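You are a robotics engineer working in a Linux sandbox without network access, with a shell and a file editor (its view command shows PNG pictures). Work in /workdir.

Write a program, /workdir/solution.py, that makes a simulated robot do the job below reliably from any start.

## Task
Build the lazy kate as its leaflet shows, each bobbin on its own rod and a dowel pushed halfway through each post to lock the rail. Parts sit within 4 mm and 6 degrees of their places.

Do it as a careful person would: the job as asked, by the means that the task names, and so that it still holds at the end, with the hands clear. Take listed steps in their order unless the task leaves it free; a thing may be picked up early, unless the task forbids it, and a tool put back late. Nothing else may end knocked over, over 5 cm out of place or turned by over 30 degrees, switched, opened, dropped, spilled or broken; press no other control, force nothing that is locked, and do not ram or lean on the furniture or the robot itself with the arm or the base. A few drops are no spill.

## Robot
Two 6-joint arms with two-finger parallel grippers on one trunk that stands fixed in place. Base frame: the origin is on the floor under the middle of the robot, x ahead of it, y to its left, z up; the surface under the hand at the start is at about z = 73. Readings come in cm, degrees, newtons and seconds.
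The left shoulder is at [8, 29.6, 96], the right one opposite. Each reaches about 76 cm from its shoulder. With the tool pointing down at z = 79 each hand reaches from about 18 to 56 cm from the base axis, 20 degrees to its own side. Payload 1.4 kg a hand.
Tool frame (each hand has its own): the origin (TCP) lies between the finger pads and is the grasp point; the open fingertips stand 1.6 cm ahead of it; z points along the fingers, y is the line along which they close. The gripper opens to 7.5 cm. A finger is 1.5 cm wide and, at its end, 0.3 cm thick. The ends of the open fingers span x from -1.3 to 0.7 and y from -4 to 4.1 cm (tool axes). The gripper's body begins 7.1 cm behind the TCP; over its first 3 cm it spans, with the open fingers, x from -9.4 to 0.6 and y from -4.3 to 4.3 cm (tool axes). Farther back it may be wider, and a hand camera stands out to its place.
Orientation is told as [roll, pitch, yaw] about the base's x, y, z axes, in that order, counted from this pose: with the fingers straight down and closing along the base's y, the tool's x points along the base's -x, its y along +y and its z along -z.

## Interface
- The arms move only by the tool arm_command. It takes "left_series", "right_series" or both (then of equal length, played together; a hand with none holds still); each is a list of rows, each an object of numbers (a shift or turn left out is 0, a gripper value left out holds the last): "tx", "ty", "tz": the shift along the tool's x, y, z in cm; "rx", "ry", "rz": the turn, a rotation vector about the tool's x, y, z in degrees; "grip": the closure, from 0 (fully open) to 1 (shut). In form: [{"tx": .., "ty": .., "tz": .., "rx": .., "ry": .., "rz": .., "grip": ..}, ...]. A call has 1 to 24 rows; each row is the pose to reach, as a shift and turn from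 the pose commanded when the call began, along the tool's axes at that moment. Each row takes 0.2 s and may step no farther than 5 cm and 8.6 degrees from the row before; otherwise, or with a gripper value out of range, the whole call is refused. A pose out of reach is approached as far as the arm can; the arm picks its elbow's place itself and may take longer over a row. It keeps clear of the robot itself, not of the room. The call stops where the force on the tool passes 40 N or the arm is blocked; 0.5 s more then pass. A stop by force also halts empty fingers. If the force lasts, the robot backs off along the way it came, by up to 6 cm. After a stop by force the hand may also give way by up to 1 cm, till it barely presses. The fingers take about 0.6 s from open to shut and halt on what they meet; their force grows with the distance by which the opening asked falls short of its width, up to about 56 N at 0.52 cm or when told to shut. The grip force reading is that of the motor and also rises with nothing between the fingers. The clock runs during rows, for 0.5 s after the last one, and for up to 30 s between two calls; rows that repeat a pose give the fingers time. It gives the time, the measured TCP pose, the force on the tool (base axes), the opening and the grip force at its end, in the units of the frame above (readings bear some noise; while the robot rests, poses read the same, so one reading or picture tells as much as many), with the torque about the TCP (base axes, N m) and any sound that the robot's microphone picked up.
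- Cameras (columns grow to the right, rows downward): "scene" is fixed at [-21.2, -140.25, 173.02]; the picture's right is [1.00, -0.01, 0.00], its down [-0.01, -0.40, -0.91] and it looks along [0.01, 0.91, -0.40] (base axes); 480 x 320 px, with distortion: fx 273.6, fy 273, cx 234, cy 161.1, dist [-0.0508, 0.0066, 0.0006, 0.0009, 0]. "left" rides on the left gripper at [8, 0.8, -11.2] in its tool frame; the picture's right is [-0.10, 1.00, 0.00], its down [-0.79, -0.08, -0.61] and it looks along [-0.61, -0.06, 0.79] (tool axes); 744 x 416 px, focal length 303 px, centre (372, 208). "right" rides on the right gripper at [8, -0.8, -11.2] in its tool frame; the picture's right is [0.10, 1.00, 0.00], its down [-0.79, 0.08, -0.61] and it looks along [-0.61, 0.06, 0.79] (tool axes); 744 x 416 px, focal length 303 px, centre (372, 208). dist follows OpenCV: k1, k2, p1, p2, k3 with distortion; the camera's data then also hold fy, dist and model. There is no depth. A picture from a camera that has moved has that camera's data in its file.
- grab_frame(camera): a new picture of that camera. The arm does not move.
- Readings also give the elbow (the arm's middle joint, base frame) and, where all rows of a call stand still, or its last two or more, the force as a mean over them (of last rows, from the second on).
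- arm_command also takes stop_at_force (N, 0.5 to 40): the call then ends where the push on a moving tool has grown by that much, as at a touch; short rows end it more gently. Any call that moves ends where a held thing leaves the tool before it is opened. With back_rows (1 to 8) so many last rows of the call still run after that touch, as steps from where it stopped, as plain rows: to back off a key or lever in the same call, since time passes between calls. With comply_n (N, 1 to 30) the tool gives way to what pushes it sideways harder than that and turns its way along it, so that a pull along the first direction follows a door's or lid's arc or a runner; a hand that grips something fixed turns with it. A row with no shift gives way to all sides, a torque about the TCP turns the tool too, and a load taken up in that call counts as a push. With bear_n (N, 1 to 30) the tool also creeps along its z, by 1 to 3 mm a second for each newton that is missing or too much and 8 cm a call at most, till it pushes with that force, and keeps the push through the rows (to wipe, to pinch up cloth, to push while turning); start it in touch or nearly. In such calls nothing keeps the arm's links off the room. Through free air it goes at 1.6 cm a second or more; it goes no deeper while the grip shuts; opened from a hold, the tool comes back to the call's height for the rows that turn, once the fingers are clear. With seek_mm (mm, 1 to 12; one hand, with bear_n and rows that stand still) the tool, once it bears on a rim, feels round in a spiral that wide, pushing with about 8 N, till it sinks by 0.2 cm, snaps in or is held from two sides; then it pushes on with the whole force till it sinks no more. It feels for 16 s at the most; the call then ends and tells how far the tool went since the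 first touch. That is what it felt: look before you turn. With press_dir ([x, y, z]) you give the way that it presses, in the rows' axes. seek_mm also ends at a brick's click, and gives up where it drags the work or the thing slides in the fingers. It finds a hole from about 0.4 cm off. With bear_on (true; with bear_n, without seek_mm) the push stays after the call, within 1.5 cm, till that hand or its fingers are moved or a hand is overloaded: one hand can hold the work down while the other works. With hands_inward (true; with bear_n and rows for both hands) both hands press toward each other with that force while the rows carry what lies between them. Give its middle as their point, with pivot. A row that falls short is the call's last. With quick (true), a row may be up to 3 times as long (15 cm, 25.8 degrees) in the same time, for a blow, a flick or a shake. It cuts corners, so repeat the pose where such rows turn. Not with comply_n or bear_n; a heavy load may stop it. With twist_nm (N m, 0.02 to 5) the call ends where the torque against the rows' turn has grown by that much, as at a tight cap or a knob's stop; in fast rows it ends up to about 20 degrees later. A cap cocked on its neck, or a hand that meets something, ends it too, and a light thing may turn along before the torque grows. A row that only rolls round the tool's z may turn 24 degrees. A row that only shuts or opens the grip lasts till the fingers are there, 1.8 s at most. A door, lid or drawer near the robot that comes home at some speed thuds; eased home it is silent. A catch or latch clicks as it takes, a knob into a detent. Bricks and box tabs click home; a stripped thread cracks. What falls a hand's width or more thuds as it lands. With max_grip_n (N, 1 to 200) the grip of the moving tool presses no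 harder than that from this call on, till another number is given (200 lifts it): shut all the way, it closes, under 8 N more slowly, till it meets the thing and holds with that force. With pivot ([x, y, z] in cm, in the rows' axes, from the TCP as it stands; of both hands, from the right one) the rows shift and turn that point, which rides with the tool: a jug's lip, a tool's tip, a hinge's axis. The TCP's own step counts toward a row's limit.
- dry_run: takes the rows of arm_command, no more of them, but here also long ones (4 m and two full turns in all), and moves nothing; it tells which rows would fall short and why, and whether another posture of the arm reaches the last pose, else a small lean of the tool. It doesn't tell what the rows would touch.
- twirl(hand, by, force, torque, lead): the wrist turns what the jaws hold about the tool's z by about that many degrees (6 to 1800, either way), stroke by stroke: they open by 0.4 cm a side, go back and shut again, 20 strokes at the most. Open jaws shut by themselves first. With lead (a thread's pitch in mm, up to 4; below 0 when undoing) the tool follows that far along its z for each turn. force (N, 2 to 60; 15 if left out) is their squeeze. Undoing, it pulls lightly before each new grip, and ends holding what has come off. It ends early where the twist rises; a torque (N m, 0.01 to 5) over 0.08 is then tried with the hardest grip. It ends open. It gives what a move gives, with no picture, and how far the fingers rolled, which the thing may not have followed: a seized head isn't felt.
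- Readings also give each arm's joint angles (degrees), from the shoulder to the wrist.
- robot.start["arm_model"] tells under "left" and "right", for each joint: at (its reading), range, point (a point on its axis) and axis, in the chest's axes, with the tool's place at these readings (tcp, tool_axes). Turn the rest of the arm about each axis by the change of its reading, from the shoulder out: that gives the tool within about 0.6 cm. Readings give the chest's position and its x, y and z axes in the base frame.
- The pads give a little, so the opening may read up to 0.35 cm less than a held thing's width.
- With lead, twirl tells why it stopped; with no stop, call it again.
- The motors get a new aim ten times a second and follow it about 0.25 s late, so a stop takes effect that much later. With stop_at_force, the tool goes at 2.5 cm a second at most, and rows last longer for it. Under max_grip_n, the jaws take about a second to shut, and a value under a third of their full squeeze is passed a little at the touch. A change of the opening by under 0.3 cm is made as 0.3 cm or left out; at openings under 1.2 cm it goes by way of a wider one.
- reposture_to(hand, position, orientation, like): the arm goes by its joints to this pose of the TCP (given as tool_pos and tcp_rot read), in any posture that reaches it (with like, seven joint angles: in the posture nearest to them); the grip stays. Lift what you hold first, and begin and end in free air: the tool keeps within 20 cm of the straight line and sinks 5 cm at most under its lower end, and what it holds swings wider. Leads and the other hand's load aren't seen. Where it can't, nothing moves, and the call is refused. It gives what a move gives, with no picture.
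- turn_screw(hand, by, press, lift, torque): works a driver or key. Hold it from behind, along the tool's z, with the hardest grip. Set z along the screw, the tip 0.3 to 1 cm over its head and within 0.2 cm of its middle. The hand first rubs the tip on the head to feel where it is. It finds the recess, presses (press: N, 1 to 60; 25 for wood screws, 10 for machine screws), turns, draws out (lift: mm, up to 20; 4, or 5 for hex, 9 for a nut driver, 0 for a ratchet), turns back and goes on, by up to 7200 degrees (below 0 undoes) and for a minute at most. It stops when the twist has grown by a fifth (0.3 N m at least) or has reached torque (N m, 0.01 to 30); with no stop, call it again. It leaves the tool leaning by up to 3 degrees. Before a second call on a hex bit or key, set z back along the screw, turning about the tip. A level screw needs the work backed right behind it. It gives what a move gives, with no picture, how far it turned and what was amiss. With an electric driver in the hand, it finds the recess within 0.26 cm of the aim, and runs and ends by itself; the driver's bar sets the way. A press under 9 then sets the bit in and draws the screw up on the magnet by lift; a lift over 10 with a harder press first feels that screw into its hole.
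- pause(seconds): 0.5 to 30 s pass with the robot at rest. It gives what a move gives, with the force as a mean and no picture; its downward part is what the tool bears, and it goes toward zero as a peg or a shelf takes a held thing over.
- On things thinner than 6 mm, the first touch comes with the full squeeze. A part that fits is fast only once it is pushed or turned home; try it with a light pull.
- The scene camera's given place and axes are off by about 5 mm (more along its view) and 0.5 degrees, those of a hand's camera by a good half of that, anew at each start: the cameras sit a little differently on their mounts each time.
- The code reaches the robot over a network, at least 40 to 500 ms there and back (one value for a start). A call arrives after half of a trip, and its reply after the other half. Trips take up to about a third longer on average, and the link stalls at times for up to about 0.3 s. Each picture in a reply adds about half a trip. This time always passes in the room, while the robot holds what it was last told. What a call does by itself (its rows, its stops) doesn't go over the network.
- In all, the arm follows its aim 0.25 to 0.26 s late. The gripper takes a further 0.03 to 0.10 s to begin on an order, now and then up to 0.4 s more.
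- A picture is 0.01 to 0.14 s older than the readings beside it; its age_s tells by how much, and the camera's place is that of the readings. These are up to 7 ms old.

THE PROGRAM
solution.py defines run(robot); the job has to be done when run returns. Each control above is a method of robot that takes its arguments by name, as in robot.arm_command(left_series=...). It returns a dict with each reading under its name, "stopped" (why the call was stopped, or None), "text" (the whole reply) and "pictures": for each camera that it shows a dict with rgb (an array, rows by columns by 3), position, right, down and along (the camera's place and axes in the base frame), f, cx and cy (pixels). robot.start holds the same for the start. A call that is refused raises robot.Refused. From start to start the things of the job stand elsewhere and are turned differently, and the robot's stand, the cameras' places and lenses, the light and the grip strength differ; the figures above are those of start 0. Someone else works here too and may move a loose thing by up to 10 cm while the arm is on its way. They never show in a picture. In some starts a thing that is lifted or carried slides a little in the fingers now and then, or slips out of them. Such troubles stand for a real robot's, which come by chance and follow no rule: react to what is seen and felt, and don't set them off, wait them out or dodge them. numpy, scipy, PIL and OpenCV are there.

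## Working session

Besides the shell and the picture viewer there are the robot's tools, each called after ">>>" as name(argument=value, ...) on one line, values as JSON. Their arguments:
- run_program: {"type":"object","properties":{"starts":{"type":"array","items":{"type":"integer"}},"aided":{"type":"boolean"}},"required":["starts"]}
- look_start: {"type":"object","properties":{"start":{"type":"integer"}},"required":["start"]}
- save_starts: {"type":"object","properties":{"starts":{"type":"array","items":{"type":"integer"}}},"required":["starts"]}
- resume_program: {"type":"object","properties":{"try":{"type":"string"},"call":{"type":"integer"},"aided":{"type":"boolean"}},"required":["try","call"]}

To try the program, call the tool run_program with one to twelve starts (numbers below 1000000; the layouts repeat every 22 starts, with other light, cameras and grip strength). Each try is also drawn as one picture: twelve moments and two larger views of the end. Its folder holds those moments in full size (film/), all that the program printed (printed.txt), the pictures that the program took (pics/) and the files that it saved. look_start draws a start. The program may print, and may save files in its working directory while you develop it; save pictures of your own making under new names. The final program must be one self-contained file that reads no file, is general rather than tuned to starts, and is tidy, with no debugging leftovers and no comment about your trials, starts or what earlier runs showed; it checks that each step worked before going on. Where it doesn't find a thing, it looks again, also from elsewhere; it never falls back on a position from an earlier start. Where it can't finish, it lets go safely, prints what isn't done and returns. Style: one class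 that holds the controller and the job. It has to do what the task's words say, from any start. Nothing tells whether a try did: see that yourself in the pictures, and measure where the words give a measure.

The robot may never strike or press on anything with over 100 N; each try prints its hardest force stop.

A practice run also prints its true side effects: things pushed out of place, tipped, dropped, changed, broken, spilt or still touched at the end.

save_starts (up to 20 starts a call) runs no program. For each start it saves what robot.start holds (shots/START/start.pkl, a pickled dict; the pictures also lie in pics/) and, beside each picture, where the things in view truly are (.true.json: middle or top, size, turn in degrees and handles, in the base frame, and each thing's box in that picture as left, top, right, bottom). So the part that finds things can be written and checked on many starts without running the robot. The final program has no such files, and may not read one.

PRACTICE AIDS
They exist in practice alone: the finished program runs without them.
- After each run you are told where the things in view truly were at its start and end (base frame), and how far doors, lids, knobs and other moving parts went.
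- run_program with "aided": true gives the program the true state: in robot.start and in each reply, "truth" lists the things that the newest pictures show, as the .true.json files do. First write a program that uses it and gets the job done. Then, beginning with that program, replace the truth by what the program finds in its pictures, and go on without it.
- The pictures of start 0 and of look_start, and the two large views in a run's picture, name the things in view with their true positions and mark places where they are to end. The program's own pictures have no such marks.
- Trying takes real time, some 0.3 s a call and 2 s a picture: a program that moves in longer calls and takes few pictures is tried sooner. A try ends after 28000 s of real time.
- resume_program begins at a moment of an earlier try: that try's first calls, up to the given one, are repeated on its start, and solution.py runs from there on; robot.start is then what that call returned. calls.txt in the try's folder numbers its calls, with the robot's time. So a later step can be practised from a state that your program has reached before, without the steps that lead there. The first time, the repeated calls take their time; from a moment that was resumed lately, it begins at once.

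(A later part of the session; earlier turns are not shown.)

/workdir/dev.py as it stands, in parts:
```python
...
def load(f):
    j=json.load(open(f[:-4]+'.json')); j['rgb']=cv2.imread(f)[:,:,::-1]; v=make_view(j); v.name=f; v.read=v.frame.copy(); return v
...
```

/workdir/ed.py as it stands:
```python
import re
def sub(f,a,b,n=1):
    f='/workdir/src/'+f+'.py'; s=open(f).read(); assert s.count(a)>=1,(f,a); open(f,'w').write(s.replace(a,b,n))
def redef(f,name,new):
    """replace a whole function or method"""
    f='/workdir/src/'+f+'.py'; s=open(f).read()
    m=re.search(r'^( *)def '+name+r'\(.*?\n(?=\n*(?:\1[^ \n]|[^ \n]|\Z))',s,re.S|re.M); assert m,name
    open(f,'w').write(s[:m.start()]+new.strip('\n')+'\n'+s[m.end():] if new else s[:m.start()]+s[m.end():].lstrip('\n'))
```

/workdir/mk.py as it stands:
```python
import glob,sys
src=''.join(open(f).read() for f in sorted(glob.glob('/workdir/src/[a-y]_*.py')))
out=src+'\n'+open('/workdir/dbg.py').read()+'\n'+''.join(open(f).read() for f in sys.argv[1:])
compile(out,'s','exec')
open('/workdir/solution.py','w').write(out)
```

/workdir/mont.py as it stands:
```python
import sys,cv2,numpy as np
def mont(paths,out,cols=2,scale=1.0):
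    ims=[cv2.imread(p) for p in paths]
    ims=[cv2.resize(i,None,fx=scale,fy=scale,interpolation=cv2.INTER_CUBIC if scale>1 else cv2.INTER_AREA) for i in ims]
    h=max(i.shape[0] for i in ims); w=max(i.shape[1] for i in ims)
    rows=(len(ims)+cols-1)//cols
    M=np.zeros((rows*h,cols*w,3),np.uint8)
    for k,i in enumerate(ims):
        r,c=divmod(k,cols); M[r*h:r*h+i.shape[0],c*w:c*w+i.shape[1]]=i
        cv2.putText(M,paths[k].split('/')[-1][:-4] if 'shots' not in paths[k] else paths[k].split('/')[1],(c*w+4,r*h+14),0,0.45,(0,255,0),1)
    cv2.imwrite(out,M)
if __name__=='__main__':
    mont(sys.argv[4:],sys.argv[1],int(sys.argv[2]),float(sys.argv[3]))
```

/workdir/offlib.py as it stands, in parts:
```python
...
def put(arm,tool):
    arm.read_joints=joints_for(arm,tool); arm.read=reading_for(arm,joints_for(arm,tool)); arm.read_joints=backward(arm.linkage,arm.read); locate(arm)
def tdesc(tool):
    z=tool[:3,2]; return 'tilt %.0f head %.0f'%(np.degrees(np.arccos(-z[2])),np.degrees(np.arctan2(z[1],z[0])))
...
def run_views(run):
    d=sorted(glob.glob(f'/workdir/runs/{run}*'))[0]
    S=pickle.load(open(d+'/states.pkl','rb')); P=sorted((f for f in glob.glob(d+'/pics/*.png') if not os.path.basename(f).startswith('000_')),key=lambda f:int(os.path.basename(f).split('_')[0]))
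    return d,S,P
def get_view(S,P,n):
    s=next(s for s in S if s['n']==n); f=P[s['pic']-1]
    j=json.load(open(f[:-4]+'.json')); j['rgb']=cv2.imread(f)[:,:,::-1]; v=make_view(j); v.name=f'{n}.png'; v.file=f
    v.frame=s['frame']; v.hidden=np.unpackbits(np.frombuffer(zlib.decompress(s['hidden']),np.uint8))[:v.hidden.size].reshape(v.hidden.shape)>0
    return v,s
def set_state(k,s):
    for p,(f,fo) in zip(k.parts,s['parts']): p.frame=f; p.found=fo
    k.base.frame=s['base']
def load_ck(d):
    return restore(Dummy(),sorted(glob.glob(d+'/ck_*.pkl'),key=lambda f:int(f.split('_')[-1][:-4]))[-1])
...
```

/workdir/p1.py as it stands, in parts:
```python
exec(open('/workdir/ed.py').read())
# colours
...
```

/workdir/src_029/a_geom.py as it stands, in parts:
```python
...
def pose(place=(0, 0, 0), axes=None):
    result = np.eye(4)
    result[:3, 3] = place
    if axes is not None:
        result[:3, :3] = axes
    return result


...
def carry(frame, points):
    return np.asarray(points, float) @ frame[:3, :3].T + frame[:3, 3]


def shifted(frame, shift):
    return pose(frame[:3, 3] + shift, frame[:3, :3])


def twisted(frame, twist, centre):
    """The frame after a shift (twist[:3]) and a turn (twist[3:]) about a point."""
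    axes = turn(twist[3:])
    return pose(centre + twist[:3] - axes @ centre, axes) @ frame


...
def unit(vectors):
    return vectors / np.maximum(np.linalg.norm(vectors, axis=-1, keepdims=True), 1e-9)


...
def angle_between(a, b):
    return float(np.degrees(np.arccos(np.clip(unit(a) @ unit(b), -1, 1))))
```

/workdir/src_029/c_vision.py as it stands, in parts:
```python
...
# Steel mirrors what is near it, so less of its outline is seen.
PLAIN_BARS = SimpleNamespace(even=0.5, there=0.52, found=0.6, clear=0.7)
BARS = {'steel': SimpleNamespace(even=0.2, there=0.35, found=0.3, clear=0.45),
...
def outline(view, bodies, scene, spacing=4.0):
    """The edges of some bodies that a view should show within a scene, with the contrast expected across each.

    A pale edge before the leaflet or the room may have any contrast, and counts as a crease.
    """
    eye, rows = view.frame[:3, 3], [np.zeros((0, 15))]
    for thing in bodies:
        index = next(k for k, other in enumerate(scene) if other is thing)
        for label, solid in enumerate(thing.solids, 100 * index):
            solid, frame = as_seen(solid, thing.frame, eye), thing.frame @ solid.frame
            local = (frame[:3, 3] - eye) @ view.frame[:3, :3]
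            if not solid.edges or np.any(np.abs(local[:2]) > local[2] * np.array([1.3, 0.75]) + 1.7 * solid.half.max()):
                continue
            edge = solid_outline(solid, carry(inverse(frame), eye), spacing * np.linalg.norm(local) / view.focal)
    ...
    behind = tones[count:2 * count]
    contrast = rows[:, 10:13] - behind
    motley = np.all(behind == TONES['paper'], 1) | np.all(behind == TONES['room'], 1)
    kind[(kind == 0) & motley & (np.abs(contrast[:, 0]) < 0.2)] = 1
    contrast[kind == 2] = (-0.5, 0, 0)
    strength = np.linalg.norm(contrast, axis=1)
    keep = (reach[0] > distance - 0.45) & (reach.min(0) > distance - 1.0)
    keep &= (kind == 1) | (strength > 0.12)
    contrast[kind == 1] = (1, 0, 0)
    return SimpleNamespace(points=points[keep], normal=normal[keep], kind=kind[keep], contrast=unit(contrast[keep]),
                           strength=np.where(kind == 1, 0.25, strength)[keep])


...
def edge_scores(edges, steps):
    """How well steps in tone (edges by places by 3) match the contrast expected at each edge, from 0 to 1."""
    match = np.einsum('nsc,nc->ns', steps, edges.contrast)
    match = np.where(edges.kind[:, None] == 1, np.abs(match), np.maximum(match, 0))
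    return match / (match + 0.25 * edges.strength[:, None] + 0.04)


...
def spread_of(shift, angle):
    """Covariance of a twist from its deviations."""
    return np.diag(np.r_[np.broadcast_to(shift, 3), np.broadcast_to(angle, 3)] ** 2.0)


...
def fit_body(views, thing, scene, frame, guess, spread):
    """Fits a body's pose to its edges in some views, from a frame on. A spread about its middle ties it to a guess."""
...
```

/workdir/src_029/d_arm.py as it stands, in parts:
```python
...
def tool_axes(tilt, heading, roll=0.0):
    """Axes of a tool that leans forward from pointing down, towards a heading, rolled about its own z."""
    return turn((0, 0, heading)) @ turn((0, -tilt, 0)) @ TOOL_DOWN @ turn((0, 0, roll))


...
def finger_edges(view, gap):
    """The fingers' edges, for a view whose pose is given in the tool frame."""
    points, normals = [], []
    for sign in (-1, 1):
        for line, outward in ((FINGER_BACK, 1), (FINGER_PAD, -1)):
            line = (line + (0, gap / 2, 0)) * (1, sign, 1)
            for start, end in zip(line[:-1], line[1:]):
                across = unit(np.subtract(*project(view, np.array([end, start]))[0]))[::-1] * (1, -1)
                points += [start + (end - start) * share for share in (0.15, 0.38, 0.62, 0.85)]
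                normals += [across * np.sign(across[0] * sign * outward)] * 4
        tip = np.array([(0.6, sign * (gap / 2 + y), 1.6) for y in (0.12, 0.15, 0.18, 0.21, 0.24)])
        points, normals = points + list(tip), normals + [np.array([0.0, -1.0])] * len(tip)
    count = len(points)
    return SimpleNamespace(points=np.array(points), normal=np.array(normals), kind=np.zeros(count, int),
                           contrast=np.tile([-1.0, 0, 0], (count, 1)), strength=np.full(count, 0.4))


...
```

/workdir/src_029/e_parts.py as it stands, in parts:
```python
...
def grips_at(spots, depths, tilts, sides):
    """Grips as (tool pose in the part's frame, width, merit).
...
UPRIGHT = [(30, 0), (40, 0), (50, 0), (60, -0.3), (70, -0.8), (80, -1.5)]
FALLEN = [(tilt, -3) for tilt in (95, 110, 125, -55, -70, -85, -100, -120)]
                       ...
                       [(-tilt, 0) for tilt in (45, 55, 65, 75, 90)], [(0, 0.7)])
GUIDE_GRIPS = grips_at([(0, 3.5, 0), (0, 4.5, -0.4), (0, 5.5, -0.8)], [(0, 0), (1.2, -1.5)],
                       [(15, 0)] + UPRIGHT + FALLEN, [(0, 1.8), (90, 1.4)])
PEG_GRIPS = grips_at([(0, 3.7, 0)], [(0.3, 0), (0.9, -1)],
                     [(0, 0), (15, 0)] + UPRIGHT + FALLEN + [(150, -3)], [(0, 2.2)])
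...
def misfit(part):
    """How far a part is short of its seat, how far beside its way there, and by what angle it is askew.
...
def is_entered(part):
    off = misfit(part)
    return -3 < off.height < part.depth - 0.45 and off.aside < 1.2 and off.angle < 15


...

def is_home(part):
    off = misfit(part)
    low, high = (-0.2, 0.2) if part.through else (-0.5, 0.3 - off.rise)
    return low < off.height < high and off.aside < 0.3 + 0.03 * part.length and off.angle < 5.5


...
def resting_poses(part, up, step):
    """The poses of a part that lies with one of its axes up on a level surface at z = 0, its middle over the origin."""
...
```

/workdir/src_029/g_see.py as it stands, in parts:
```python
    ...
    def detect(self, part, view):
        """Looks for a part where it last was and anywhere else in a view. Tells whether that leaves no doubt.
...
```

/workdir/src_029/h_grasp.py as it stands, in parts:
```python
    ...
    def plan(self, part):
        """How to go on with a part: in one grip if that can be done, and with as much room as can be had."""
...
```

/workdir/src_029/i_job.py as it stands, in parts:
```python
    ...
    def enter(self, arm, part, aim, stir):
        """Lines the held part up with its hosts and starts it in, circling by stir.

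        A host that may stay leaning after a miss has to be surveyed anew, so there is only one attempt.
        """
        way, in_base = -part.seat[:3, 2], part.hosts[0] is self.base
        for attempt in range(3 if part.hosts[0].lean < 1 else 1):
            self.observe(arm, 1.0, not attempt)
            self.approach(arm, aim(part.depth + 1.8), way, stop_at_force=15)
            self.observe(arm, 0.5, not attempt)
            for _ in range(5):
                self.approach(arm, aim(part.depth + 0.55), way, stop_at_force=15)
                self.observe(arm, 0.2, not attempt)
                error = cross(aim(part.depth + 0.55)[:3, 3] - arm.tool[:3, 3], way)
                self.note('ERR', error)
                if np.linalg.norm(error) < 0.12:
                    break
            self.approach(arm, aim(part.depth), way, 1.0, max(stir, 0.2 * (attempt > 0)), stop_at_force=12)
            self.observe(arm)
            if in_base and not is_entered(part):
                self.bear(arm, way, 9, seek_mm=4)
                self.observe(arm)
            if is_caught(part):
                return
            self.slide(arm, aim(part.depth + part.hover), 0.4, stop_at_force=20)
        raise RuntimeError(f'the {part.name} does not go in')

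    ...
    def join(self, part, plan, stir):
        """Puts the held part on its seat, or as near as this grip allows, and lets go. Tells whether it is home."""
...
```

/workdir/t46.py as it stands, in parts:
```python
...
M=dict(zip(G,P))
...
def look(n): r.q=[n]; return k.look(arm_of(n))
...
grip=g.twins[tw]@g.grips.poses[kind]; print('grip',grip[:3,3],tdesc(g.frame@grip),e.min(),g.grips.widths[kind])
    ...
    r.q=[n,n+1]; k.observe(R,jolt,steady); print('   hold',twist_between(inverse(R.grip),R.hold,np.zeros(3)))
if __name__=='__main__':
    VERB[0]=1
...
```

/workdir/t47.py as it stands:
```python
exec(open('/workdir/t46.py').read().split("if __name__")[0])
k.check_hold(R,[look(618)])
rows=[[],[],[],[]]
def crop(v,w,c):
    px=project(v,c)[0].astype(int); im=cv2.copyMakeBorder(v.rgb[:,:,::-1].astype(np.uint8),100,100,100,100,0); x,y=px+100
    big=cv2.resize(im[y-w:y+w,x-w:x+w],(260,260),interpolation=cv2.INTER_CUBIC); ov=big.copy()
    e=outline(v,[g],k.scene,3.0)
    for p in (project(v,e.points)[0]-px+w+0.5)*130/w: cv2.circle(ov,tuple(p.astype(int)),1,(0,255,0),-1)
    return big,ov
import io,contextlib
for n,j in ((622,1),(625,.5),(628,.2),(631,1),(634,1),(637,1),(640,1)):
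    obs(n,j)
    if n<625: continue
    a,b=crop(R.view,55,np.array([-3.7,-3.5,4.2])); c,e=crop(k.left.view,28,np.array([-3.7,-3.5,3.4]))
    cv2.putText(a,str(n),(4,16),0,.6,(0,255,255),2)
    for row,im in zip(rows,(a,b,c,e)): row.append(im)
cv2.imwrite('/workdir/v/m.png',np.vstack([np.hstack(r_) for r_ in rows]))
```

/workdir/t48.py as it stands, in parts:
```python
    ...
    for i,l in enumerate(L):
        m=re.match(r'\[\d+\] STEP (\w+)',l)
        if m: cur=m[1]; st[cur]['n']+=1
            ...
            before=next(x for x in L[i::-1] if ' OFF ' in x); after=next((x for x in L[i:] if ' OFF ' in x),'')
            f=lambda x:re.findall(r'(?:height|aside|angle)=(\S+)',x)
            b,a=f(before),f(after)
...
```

```bash
cd /workdir; python - <<'E'
exec(open('/workdir/ed.py').read())
sub('c_vision',"""    A pale edge before the leaflet or the room may have any contrast, and counts as a crease.
""","""    A pale edge before the leaflet or the room may have any contrast, and counts as a crease.
    Between two alike woods the shading decides which is the brighter, so such an edge may go either way.
""")
sub('c_vision',"""    contrast[kind == 1] = (1, 0, 0)
    return SimpleNamespace(points=points[keep], normal=normal[keep], kind=kind[keep], contrast=unit(contrast[keep]),
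                           strength=np.where(kind == 1, 0.25, strength)[keep])
""","""    either = np.where(kind == 1, 1.0, EITHER * (strength < 0.35) * (np.abs(contrast[:, 0]) < 0.1))
    contrast[kind == 1] = (1, 0, 0)
    return SimpleNamespace(points=points[keep], normal=normal[keep], kind=kind[keep], contrast=unit(contrast[keep]),
                           strength=np.where(kind == 1, 0.25, strength)[keep], either=either[keep])
""")
sub('c_vision',"""    match = np.einsum('nsc,nc->ns', steps, edges.contrast)
    match = np.where(edges.kind[:, None] == 1, np.abs(match), np.maximum(match, 0))
""","""    match = np.maximum(np.einsum('nsc,nc->ns', steps, edges.contrast), edges.either[:, None] * np.abs(steps[..., 0]))
""")
sub('c_vision',"PLAIN_BARS =","EITHER = 1.0\nPLAIN_BARS =")
sub('d_arm',"strength=np.full(count, 0.4))","strength=np.full(count, 0.4),\n                           either=np.zeros(count))")
E
python mk.py; cat off.py
cat > t49.py <<'E'
# held-part fits with and without either-way edges: t49.py name half
exec(open('/workdir/offlib.py').read())
import re
name=sys.argv[1]; out=[]; rng=np.random.default_rng(1)
runs=[d for r in ('024','025','026') for d in sorted(glob.glob(f'/workdir/runs/{r}_*'))][int(sys.argv[2])::2]
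for d in runs:
    L=open(d+'/notes.txt').read().split('\n'); _,S,P=run_views(d.split('/')[-1]+'' ) if 0 else (0,pickle.load(open(d+'/states.pkl','rb')),sorted((f for f in glob.glob(d+'/pics/*.png') if not os.path.basename(f).startswith('000_')),key=lambda f:int(os.path.basename(f).split('_')[0])))
    k=load_ck(d); idx=[i for i,p in enumerate(k.parts) if p.name.startswith(name)][0]; p=k.parts[idx]
    g=[t['centre'] for s_ in S[:6] for t in s_['truth'] or [] if 'dowel' in t['name']]; K=np.array((g[0][0]+12.5,max(c[1] for c in g)+24,73.9))
    ns=[(int(m[1]),m[2]) for l in L if (m:=re.match(r'\[(\d+)\] held (own|witness) '+name,l))]
    byn={s['n']:i for i,s in enumerate(S)}
    for n,kind in dict.fromkeys(ns):
        if (n,'witness') not in ns or n not in byn or n-1 not in byn: continue
        m=n if kind=='witness' else n-1
        v,s=get_view(S,P,m); nxt=S[byn[n]]; set_state(k,nxt)
        T=[t for t in nxt['truth'] if {'guide':'guide','yellow':'yellow'}[name] in t['name']]
        if not T: continue
        c=np.array(T[0]['centre'])-K
        if name=='guide': c=c-p.frame[:3,2]*(0.0)
        f0=twisted(p.frame,rng.normal(0,1,6)*(.15,.15,.15,1,3,1),carry(p.frame,p.middle)); row=[kind=='own']
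        for e in (0.0,0.7,1.0,1.4):
            EITHER=e; fit=fit_body([v],p,k.scene,f0,f0,spread_of(.2,(1,3,1)))
            err=carry(fit.frame,p.middle)-c; ray=unit(c-v.frame[:3,3]); err-=ray*(err@ray)
            row+=[fit.share,fit.count,np.linalg.norm(err),abs(angle_between(fit.frame[:3,2],Z*np.sign(fit.frame[2,2]))-min(T[0]['tilt'],180-T[0]['tilt']))]
        out.append(row)
pickle.dump(np.array(out),open(f'/tmp/t49_{sys.argv[2]}.pkl','wb'))
E
cat > t50.py <<'E'
import pickle,numpy as np
A=np.vstack([pickle.load(open(f'/tmp/t49_{h}.pkl','rb')) for h in '01'])
for own in (1,0):
    B=A[A[:,0]==own]; print('own' if own else 'witness',len(B))
    for j,e in enumerate((0,.7,1,1.4)):
        s,c,er,an=B[:,1+4*j:5+4*j].T; ok=(s>.52)&(c>=8)
        print('  ',e,'ok %.2f share %.2f count %d | err med %.3f p90 %.3f | ok: med %.3f p90 %.3f max %.2f ang %.2f p90 %.2f'%(ok.mean(),np.median(s),np.median(c),np.median(er),np.percentile(er,90),np.median(er[ok]),np.percentile(er[ok],90),er[ok].max(),np.median(an[ok]),np.percentile(an[ok],90)))
E
for n in guide yellow; do python t49.py $n 0 & python t49.py $n 1; wait; python t50.py; done
```

```text
import glob,sys,pickle,time,os,types
os.chdir('/tmp')
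for _f in sorted(glob.glob('/workdir/src/[a-y]_*.py')): pass
exec(compile(''.join(open(f).read() for f in sorted(glob.glob('/workdir/src/[a-y]_*.py'))),'src','exec'))
exec(open('/workdir/dbg.py').read())
os.chdir('/workdir')
class Dummy: start={}; n=0
LazyKate.note=lambda s,*a:print(*a)Traceback (most recent call last):
  File "/workdir/t49.py", line 9, in <module>
    g=[t['centre'] for s_ in S[:6] for t in s_['truth'] or [] if 'dowel' in t['name']]; K=np.array((g[0][0]+12.5,max(c[1] for c in g)+24,73.9))
                                            ~~^^^^^^^^^
KeyError: 'truth'
Traceback (most recent call last):
  File "/workdir/t49.py", line 9, in <module>
    g=[t['centre'] for s_ in S[:6] for t in s_['truth'] or [] if 'dowel' in t['name']]; K=np.array((g[0][0]+12.5,max(c[1] for c in g)+24,73.9))
                                            ~~^^^^^^^^^
KeyError: 'truth'
Traceback (most recent call last):
  File "/workdir/t50.py", line 2, in <module>
    A=np.vstack([pickle.load(open(f'/tmp/t49_{h}.pkl','rb')) for h in '01'])
                             ~~~~^^^^^^^^^^^^^^^^^^^^^^^^^^
FileNotFoundError: [Errno 2] No such file or directory: '/tmp/t49_0.pkl'
Traceback (most recent call last):
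  File "/workdir/t49.py", line 9, in <module>
    g=[t['centre'] for s_ in S[:6] for t in s_['truth'] or [] if 'dowel' in t['name']]; K=np.array((g[0][0]+12.5,max(c[1] for c in g)+24,73.9))
                                            ~~^^^^^^^^^
KeyError: 'truth'
Traceback (most recent call last):
  File "/workdir/t49.py", line 9, in <module>
    g=[t['centre'] for s_ in S[:6] for t in s_['truth'] or [] if 'dowel' in t['name']]; K=np.array((g[0][0]+12.5,max(c[1] for c in g)+24,73.9))
                                            ~~^^^^^^^^^
KeyError: 'truth'
Traceback (most recent call last):
  File "/workdir/t50.py", line 2, in <module>
    A=np.vstack([pickle.load(open(f'/tmp/t49_{h}.pkl','rb')) for h in '01'])
                             ~~~~^^^^^^^^^^^^^^^^^^^^^^^^^^
FileNotFoundError: [Errno 2] No such file or directory: '/tmp/t49_0.pkl'
```

```bash
cd /workdir; python - <<'E'
s=open('t49.py').read()
s=s.replace("('024','025','026')","('025','026','027','028')").replace("    k=load_ck(d);","    if 'truth' not in S[0] or d.endswith('028_start66'): continue\n    k=load_ck(d);").replace("nxt['truth'] if","nxt['truth'] or [] if")
open('t49.py','w').write(s)
E
for n in guide yellow; do python t49.py $n 0 & python t49.py $n 1; wait; python t50.py; done
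```

```text
own 104
   0 ok 0.47 share 0.50 count 23 | err med 0.127 p90 0.339 | ok: med 0.118 p90 0.242 max 0.38 ang 2.07 p90 4.53
   0.7 ok 0.69 share 0.64 count 23 | err med 0.124 p90 0.330 | ok: med 0.114 p90 0.179 max 0.39 ang 1.64 p90 3.81
   1 ok 0.69 share 0.66 count 23 | err med 0.123 p90 0.330 | ok: med 0.109 p90 0.178 max 0.39 ang 1.63 p90 4.02
   1.4 ok 0.68 share 0.68 count 23 | err med 0.114 p90 0.328 | ok: med 0.095 p90 0.175 max 0.39 ang 1.59 p90 4.35
witness 104
   0 ok 0.43 share 0.47 count 17 | err med 0.127 p90 0.393 | ok: med 0.090 p90 0.212 max 0.56 ang 0.59 p90 1.55
   0.7 ok 0.81 share 0.78 count 18 | err med 0.111 p90 0.362 | ok: med 0.101 p90 0.190 max 0.41 ang 0.84 p90 1.76
   1 ok 0.84 share 0.80 count 18 | err med 0.111 p90 0.362 | ok: med 0.106 p90 0.213 max 0.40 ang 0.76 p90 1.97
   1.4 ok 0.83 share 0.84 count 18 | err med 0.111 p90 0.388 | ok: med 0.106 p90 0.217 max 0.40 ang 0.79 p90 1.86
own 66
   0 ok 0.94 share 0.85 count 108 | err med 0.085 p90 0.227 | ok: med 0.085 p90 0.171 max 0.40 ang 0.46 p90 2.18
   0.7 ok 0.92 share 0.84 count 108 | err med 0.085 p90 0.250 | ok: med 0.084 p90 0.172 max 0.40 ang 0.45 p90 2.21
   1 ok 0.94 share 0.85 count 108 | err med 0.085 p90 0.246 | ok: med 0.084 p90 0.197 max 0.40 ang 0.46 p90 2.32
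   1.4 ok 0.92 share 0.85 count 108 | err med 0.085 p90 0.259 | ok: med 0.084 p90 0.172 max 0.40 ang 0.45 p90 2.21
witness 66
   0 ok 1.00 share 0.87 count 52 | err med 0.085 p90 0.150 | ok: med 0.085 p90 0.150 max 0.37 ang 0.56 p90 1.32
   0.7 ok 1.00 share 0.88 count 52 | err med 0.085 p90 0.148 | ok: med 0.085 p90 0.148 max 0.37 ang 0.58 p90 1.32
   1 ok 1.00 share 0.88 count 52 | err med 0.081 p90 0.148 | ok: med 0.081 p90 0.148 max 0.37 ang 0.60 p90 1.32
   1.4 ok 1.00 share 0.88 count 52 | err med 0.079 p90 0.148 | ok: med 0.079 p90 0.148 max 0.37 ang 0.62 p90 1.35
```

```bash
cd /workdir; python - <<'E'
exec(open('/workdir/ed.py').read())
sub('c_vision',"EITHER = 1.0\n","")
sub('c_vision',"either = np.where(kind == 1, 1.0, EITHER * (strength < 0.35) * (np.abs(contrast[:, 0]) < 0.1))","either = (kind == 1) | (strength < 0.35) & (np.abs(contrast[:, 0]) < 0.1)")
sub('d_arm',"either=np.zeros(count))","either=np.zeros(count, bool))")
import re,glob
from collections import defaultdict
R=defaultdict(list)
for d in sorted(sum([glob.glob(f'runs/{r}_*') for r in ('022','023','024','025','026','027','028')],[])):
    if d.endswith('028_start66'): continue
    try: L=open(d+'/notes.txt').read().split('\n')
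    except: continue
    for i,l in enumerate(L):
        m=re.match(r'\[\d+\] STEP (\w+)',l)
        if m: cur=m[1]
        if 'seek_mm' in l:
            before=next(x for x in L[i::-1] if ' OFF ' in x); after=next((x for x in L[i:] if ' OFF ' in x),'')
            f=lambda x:re.findall(r'(?:height|aside|angle)=(\S+)',x)
            b,a=f(before),f(after); dep={'post':1.8,'rod':1.9,'peg':1.6,'guide':1.5}[cur]
            if a: R[cur].append((float(b[1]),round(float(b[0])-dep,2),float(a[0])<dep-.45))
for k,v in R.items(): print(k,' '.join(f"{a}/{h}{'' if ok else 'X'}" for a,h,ok in sorted(v)))
E
python mk.py; python t46.py 2>&1 | grep -vE 'anchor|sight base' | cut -c1-200
```

```text
rod 0.02/-0.21 0.02/-0.18 0.02/-0.1 0.03/-0.3 0.04/-0.15 0.04/-0.07 0.05/-0.19 0.06/-0.2 0.06/-0.2 0.06/-0.18 0.06/-0.18 0.06/-0.18 0.07/-0.42 0.07/-0.37 0.07/-0.31 0.07/-0.22 0.07/-0.2 0.07/-0.18 0.07/-0.15 0.08/-0.2 0.08/-0.18 0.09/-0.33 0.09/-0.32 0.09/-0.21 0.1/-0.35 0.1/-0.2 0.1/-0.18 0.1/-0.18 0.1/-0.15 0.11/-0.22 0.11/-0.2 0.11/-0.17 0.11/-0.15 0.12/-0.22 0.12/-0.17 0.13/-0.34 0.13/-0.2 0.13/-0.19 0.13/-0.19 0.13/-0.17 0.13/-0.17 0.15/-0.21 0.15/-0.21 0.15/-0.06 0.16/-0.21X 0.16/-0.18 0.17/-0.19 0.17/-0.17 0.18/-0.17 0.19/-0.22 0.2/-0.33 0.23/-0.26X 0.24/-0.24 0.24/-0.17X 0.24/-0.17 0.24/-0.15X 0.26/-0.25 0.26/-0.22 0.26/-0.05X 0.27/-0.33 0.28/-0.37X 0.31/-0.14 0.32/-0.19 0.33/-0.43 0.33/-0.21 0.33/-0.15 0.34/-0.31 0.34/-0.17 0.36/-0.33X 0.38/-0.22 0.42/-0.44 0.42/-0.1 0.48/-0.12 0.56/-0.24 0.57/-0.28 0.6/-0.24 0.79/-0.21 0.8/-0.13 0.88/-0.14 1.29/3.08X
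post 0.0/-0.16 0.02/-0.12 0.02/0.06X 0.03/-0.16 0.04/-0.26 0.04/-0.2 0.04/-0.13 0.04/0.08X 0.05/-0.32 0.05/-0.2 0.05/-0.17 0.06/-0.3 0.06/-0.23 0.06/-0.2 0.06/-0.18 0.06/-0.08 0.06/-0.07 0.07/-0.16 0.08/-0.35 0.08/-0.19 0.08/-0.19 0.09/-0.18 0.09/-0.12 0.1/-0.36 0.1/-0.23 0.1/-0.14 0.11/-0.2 0.11/-0.16 0.11/-0.14 0.12/-0.19 0.12/-0.16 0.12/-0.13 0.15/-0.34 0.15/-0.21 0.17/-0.16 0.17/-0.04X 0.18/-0.19 0.19/-0.27X 0.19/-0.2 0.19/-0.18 0.19/-0.06 0.23/-0.21 0.26/-0.14X 0.27/-0.18 0.29/-0.14 0.29/-0.07 0.32/0.13X 0.33/-0.03X 0.33/0.09X
peg 0.03/-0.02 0.04/-0.09 0.04/-0.08 0.04/-0.08 0.05/-0.43 0.05/-0.11 0.05/-0.09 0.05/-0.08 0.06/-0.09 0.06/-0.09 0.06/-0.08 0.06/-0.07 0.06/-0.06 0.06/-0.06 0.06/-0.04 0.07/-0.08 0.08/-0.06 0.08/-0.03 0.08/-0.03 0.09/-0.13 0.09/-0.08 0.09/-0.06 0.09/-0.03 0.1/-0.1 0.1/-0.1 0.11/-0.02 0.12/-0.06 0.15/-0.1 0.66/0.03X
guide 0.03/-0.07 0.04/-0.05 0.06/0.26 0.07/-0.13 0.07/-0.06 0.07/-0.02 0.09/-0.02 0.1/-0.01 0.11/-0.07 0.12/-0.06 0.14/-0.05 1.03/0.29X
4 s/005_left.png True
6 /007_right.png True
grip [0.  0.  4.5] tilt 50 head 0 0.30864869382299925 1.8
[618] held own guide True 0.86 56 [-0.09 -0.   -0.21  0.69  2.53  0.54]
[623] held own guide False 0.51 53 [-0.08  0.02  0.06 -0.89  1.1  -0.57]
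[623] held witness guide True 0.75 20 [-0.05 -0.01  0.08 -0.15  1.63  1.58]
[623] OFF height=4.93 aside=0.15 angle=1.34 rise=0.00  | host  doubt [-0.01  0.01  0.  ]
   hold [ 0.25 -0.   -0.01 -0.44  2.42  0.14]
[626] held own guide True 0.56 50 [ 0.01  0.    0.02 -0.86 -0.02 -0.22]
[626] held witness guide True 0.82 17 [ 0.06  0.    0.01 -0.02  0.88  1.23]
[626] OFF height=3.37 aside=0.08 angle=1.31 rise=0.00  | host  doubt [-0.01  0.01  0.  ]
   hold [ 0.22 -0.    0.   -0.24  2.67 -0.4 ]
[629] held own guide True 0.68 50 [ 0.01  0.   -0.    0.15 -0.12  0.37]
[629] held witness guide True 0.62 16 [ 0.04  0.01 -0.01  0.02 -0.7   0.65]
[629] OFF height=2.07 aside=0.13 angle=1.15 rise=0.00  | host  doubt [-0.01  0.01  0.  ]
   hold [ 0.21  0.    0.02 -0.45  2.49 -0.47]
[632] held own guide True 0.72 53 [ 0.13 -0.01 -0.05 -0.26  0.52  0.34]
[632] held witness guide True 0.76 17 [ 0.02 -0.    0.02 -0.07  0.48  1.35]
[632] OFF height=1.99 aside=0.05 angle=1.44 rise=0.00  | host  doubt [-0.01  0.01  0.  ]
   hold [ 0.2  -0.01  0.09 -0.44  2.44 -0.79]
[635] held own guide True 0.86 43 [-0.15  0.04  0.04  0.15  0.54 -0.21]
[635] held witness guide True 0.67 18 [ 0.09  0.    0.02 -0.16  2.16  1.45]
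[635] OFF height=1.60 aside=0.50 angle=0.80 rise=0.00  | host  doubt [-0.01  0.01  0.  ]
   hold [ 0.21  0.02  0.03 -0.71  3.44 -0.65]
[638] SLID [ 0.07 -0.06 -0.58  0.01  7.45 -0.47] -3 12
[638] held own guide True 0.86 50 [-0.16 -0.04  0.05  0.7   1.52  0.67]
[638] held witness guide True 0.9 20 [ 0.22  0.02 -0.05  0.05  0.93 -0.04]
[638] OFF height=1.67 aside=1.23 angle=3.75 rise=0.00  | host  doubt [-0.01  0.02  0.  ]
   hold [ 0.31 -0.05 -0.65 -1.   10.25 -1.  ]
[641] held own guide True 0.81 47 [-0.37  0.01  0.1   0.36  0.33 -0.15]
[641] held witness guide False 0.25 20 [-0.01  0.   -0.01  0.03 -0.09  0.07]
[641] OFF height=3.03 aside=1.83 angle=6.29 rise=0.00  | host  doubt [-0.01  0.01  0.  ]
   hold [ 0.39 -0.04 -0.89 -1.08 10.24 -0.63]
[644] held own guide True 0.69 32 [ 0.01 -0.03 -0.01  0.08  0.32  0.5 ]
[644] held witness guide True 0.53 19 [ 0.18  0.01 -0.04  0.09 -0.84  0.04]
[644] OFF height=3.41 aside=0.11 angle=2.56 rise=0.00  | host  doubt [-0.01  0.01  0.  ]
   hold [ 0.4  -0.06 -0.83 -1.32  8.63 -0.81]
```

```bash
cd /workdir; sed -i 's/((622,1),(625,.5),(628,.2),(631,1),(634,1),(637,1),(640,1)):/((622,1),(625,.5),(628,.2),(631,1),(634,1),(637,1),(640,1),(643,.5),(646,.2),(650,1)):/; s/if n<625/if n<634/; s/k.left.view,28,np.array(\[-3.7,-3.5,3.4\])/k.left.view,36,np.array([-4.2,-3.5,4.4])/; s/R.view,55,np.array(\[-3.7,-3.5,4.2\])/R.view,95,np.array([-3.7,-3.5,6.2])/' t47.py; python t47.py | tail -6
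```

```text
   hold [ 0.21  0.02  0.03 -0.71  3.44 -0.65]
   hold [ 0.31 -0.05 -0.65 -1.   10.25 -1.  ]
   hold [ 0.39 -0.04 -0.89 -1.08 10.24 -0.63]
   hold [ 0.4  -0.06 -0.83 -1.32  8.63 -0.81]
   hold [ 0.4  -0.06 -0.8  -1.41  8.44 -0.83]
   hold [ 0.39  0.03 -0.83 -1.23  8.61  0.71]
```

View /workdir/v/m.png

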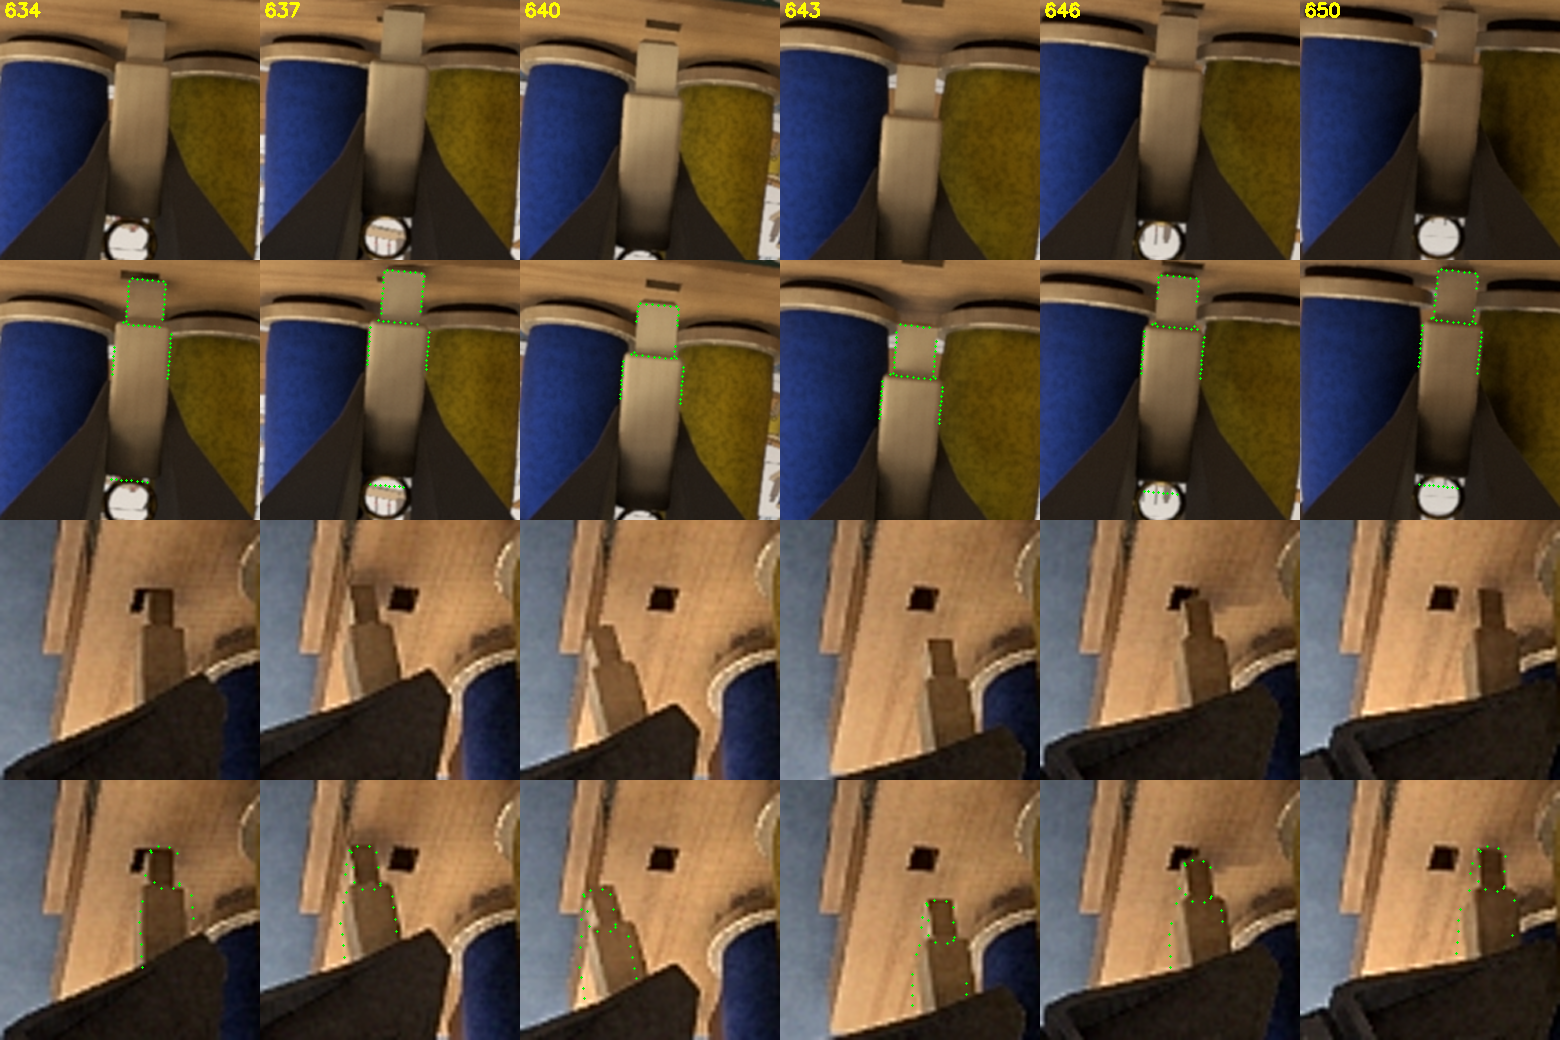

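```bash
cd /workdir; cat > t51.py <<'E'
exec(open('/workdir/t46.py').read().split("if __name__")[0])
R.part=None; R.gap=2.5; VERB[0]=1
g.frame=g.rest=g.seat; g.found=False; g.attempts=3
ns=[n for n in G if 720<n<760]
VERB[0]=0
from mont import mont
mont([M[n] for n in ns[:6]],'v/m.png',3,0.7)
for n in ns:
    v=look(n); g.found=False; g.frame=g.rest=pose((0,0,60)); w=k.detect(g,v); print(n,M[n][-14:],g.found,carry(g.frame,g.middle) if g.found else '',g.frame[:3,2] if g.found else '')
for a in k.arms:
    side = 1 if a is k.left else -1; put(a,a.foot @ pose((28, 34 * side, 102), tool_axes(15, -10 * side)))
g.found=True
for up in (X,Y):
  for sgn in (1,-1):
    f=max(resting_poses(g,up,10),key=lambda f:sgn*f[0,2]); g.frame=g.rest=shifted(f,(-1.8,-3.6,2.4))
    try: p=k.plan(g); print(up,sgn,'plan',p.grip[:3,3],tdesc(g.frame@p.grip),p.stop is None)
    except RuntimeError as e: print(up,sgn,e); g.found=True
E
python t51.py
```

```text
4 s/005_left.png True
6 /007_right.png True
grip [0.  0.  4.5] tilt 50 head 0 0.30864869382299925 1.8
721 s/780_left.png False  
722 /781_right.png False  
724 /783_right.png True [-1.46 -3.49  3.09] [1.   0.03 0.02]
726 /785_right.png True [-2.38 -3.69  3.36] [-1.   -0.04 -0.  ]
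728 /787_right.png True [-1.92 -3.69  3.42] [ 1.    0.07 -0.01]
730 /789_right.png False  
732 /791_right.png True [-1.72 -3.48  3.25] [0.99 0.11 0.  ]
734 /793_right.png True [-1.49 -3.59  3.15] [1.   0.02 0.01]
736 /795_right.png True [-1.82 -3.82  3.29] [ 1.   -0.03  0.  ]
738 /797_right.png True [-2.15 -3.67  3.06] [-1.   -0.03 -0.01]
740 /799_right.png True [-1.82 -3.52  3.27] [0.99 0.1  0.01]
742 /801_right.png False  
744 s/803_left.png False  
746 /805_right.png True [-1.71 -3.52  3.28] [0.99 0.11 0.  ]
748 /808_right.png True [-2.27 -3.7   3.37] [-1.   -0.04  0.  ]
750 /810_right.png True [-1.82 -3.81  3.3 ] [ 1.   -0.01  0.01]
752 /812_right.png True [-1.5  -3.49  3.12] [1.   0.03 0.02]
754 /814_right.png True [-1.79 -3.81  3.28] [ 1.   -0.01  0.  ]
756 /816_right.png True [-1.51 -3.49  3.15] [1.   0.03 0.02]
758 /818_right.png True [-1.85 -3.8   3.31] [ 1.   -0.01  0.01]
[1. 0. 0.] 1 no hand can get at the guide
[1. 0. 0.] -1 no hand can get at the guide
[0. 1. 0.] 1 no hand can get at the guide
[0. 1. 0.] -1 no hand can get at the guide
```

View /workdir/v/m.png

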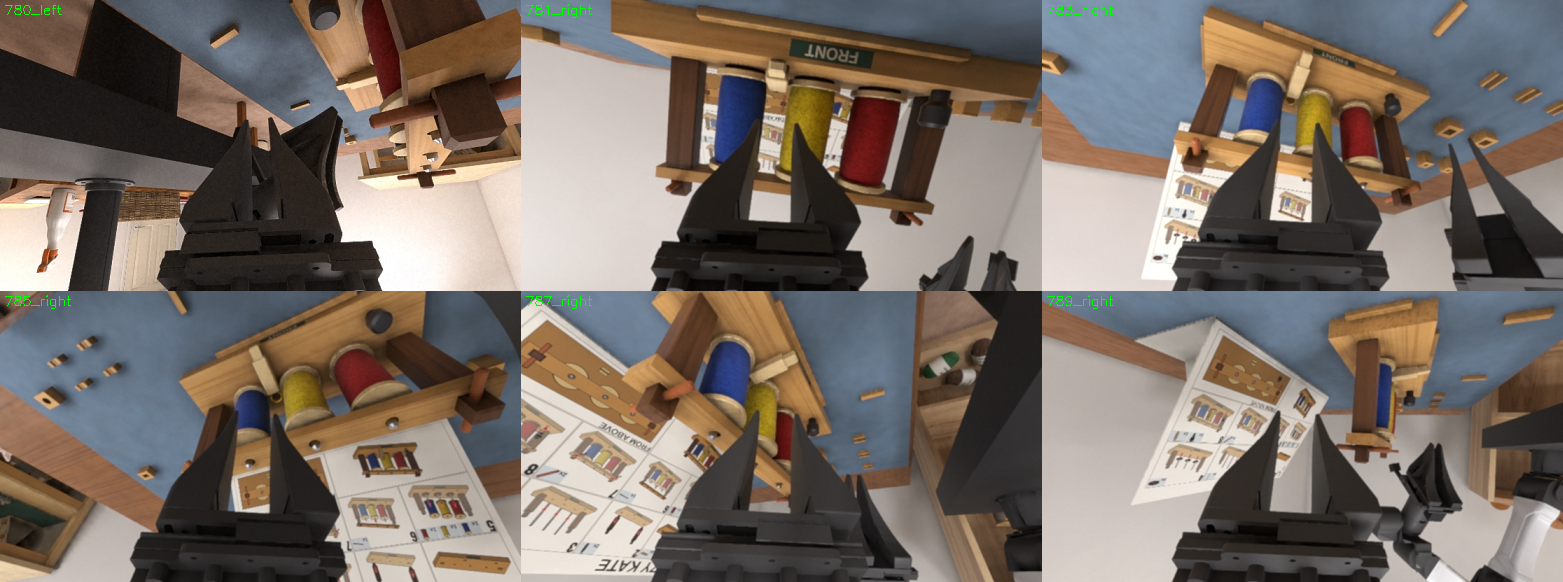

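```bash
cd /workdir; python - <<'E'
exec(open('/workdir/ed.py').read())
sub('e_parts',"""GUIDE_GRIPS = grips_at([(0, 3.5, 0), (0, 4.5, -0.4), (0, 5.5, -0.8)], [(0, 0), (1.2, -1.5)],
                       [(15, 0)] + UPRIGHT + FALLEN, [(0, 1.8), (90, 1.4)])
""","""GUIDE_SIDES = [(0, 1.8), (90, 1.4)]
GUIDE_GRIPS = (grips_at([(0, 3.5, 0), (0, 4.5, -0.4), (0, 5.5, -0.8)], [(0, 0), (1.2, -1.5)],
                        [(15, 0)] + UPRIGHT + FALLEN, GUIDE_SIDES)
               + grips_at([(0, 2.3, -3)], [(0.6, 0), (1.2, -1)], FALLEN + [(140, -3)], GUIDE_SIDES))
""")
sub('e_parts',"""def is_home(part):""","""def is_beside(part):
    \"\"\"Whether a part stands next to its hole rather than on the rim, so that feeling for it would only bend the grip.\"\"\"
    off = misfit(part)
    return off.aside > 0.3 and off.height > part.depth - 0.06


def is_home(part):""")
sub('i_job',"if in_base and not is_entered(part):","if in_base and not is_entered(part) and (attempt == 2 or not is_beside(part)):")
E
grep -nE '^.{121,}$' src/*.py | grep -vE 'self\.(note|trace)\('; python mk.py; python t51.py | tail -4; cat t42.py | head -40
```

```text
src/e_parts.py:191:    """Whether a part stands next to its hole rather than on the rim, so that feeling for it would only bend the grip."""
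[1. 0. 0.] 1 plan [ 0.77 -0.    1.38] tilt 50 head -0 False
[1. 0. 0.] -1 no hand can get at the guide
[0. 1. 0.] 1 plan [0.   0.39 1.84] tilt 50 head -0 False
[0. 1. 0.] -1 no hand can get at the guide
# kinematic feasibility with the true poses of dropped parts
import sys
ARGS=sys.argv[1:]; sys.argv=['x']
exec(open('/workdir/t35.py').read())
_t=open('/workdir/t16.py').read(); exec(_t[_t.index('class K('):_t.index('for n in map')])
for name in ARGS:
  ok=tot=0
  for D in drops(['027'],name):
    if not D.seen: print(D.run[-2:],D.idx,'never seen'); continue
    n,t=D.seen[min(1,len(D.seen)-1)]
    k,v=state_for(D,n); k.__class__=K; k.rows=k.calls=k.looks=0; k.log=[]; k.cur=k.nxt=p=k.parts[D.idx]
    for i,q in enumerate(k.parts):
        if i<D.idx and not q.seated or not q.found and q is not p: q.found=True; q.frame=q.rest=pose((0,0,-40)); q.loose=False
    for a in k.arms: put(a,a.foot@pose((28,34*(1 if a is k.left else -1),102),tool_axes(15,-10*(1 if a is k.left else -1)))); a.gap=3
    balls=shape_balls(p.solids); F=true_frames(t,D.K,p); 
    f=max(F,key=lambda f:round(clearance(place_balls(f,balls),without(k.scene,[p])),1))
    p.frame=p.rest=f; p.loose=p.found=True; p.spread=LYING; stops=[]; p.attempts=0
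    sd=k.set_down; k.set_down=lambda part,plan:(stops.append(1),sd(part,plan)); err=None
    for att in range(2):
        p.attempts+=1
        try: k.install(p); err=None; break
        except RuntimeError as e: err=str(e); p.found=True
    tot+=1; ok+=err is None
    print(D.run[-2:],D.idx,n,'at',carry(f,p.middle),'axis',f[:3,2],'room %.1f'%clearance(place_balls(f,balls),without(k.scene,[p])),err,'stops',len(stops),flush=True)
  print(name,ok,'of',tot)
```

```bash
cd /workdir; python - <<'E'
exec(open('/workdir/ed.py').read())
sub('e_parts',"Whether a part stands next to its hole rather than on the rim, so that feeling for it would only bend the grip.","Whether a part stands beside its hole and not on the rim. Feeling for the hole would then twist the grip.")
E
python mk.py; cp -r src src_030; (python t16.py 0 4 7 11 | cut -c1-60,200-) & (python t16.py 14 15 19 21| cut -c1-60,200-); wait
```

```text
The lazy kate is built.
14 | rows | 2280 | calls | 216 | looks | 301 | cpu 9 | rod (d1.0 | dowel ('TROUBLE', RuntimeError('the dowel does not sit right')) | dowel ('TROUBLE', RuntimeError('the dowel does not sit right'))
The lazy kate is built.
15 | rows | 2169 | calls | 217 | looks | 301 | cpu 7 | was z('the dowel does not sit right')) | dowel ('TROUBLE', RuntimeError('the dowel does not sit right'))
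The lazy kate is built.
19 | rows | 2144 | calls | 217 | looks | 301 | cpu 7 | was z('the dowel does not sit right')) | dowel ('TROUBLE', RuntimeError('the dowel does not sit right'))
The lazy kate is built.
21 | rows | 2106 | calls | 217 | looks | 301 | cpu 7 | rod (d2.0 | dowel ('TROUBLE', RuntimeError('the dowel does not sit right')) | dowel ('TROUBLE', RuntimeError('the dowel does not sit right'))
The lazy kate is built.
0 | rows | 2076 | calls | 214 | looks | 301 | cpu 7 | rod ('2.0 | dowel ('TROUBLE', RuntimeError('the dowel does not sit right')) | dowel ('TROUBLE', RuntimeError('the dowel does not sit right'))
The lazy kate is built.
4 | rows | 2135 | calls | 215 | looks | 301 | cpu 8 | was z1 z7.8 t45 d2.0 | red bobbin ('route', 'right', 60, 37.3, 3) | dowel ('TROUBLE', RuntimeError('the dowel does not sit right')) | dowel ('TROUBLE', RuntimeError('the dowel does not sit right'))
The lazy kate is built.
7 | rows | 2132 | calls | 216 | looks | 301 | cpu 8 | rod ('8 t65 d0.1 | yellow bobbin ('route', 'left', 120, 16.0, 4) | blu z7.8 t35 d2.0 | red z7.8 t45 d2.0 | dowel ('TROUBLE', RuntimeError('the dowel does not sit right')) | dowel ('TROUBLE', RuntimeError('the dowel does not sit right'))
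The lazy kate is built.
11 | rows | 2114 | calls | 216 | looks | 301 | cpu 7 | rod (d2.0 | dowel ('TROUBLE', RuntimeError('the dowel does not sit right')) | dowel ('TROUBLE', RuntimeError('the dowel does not sit right'))
```

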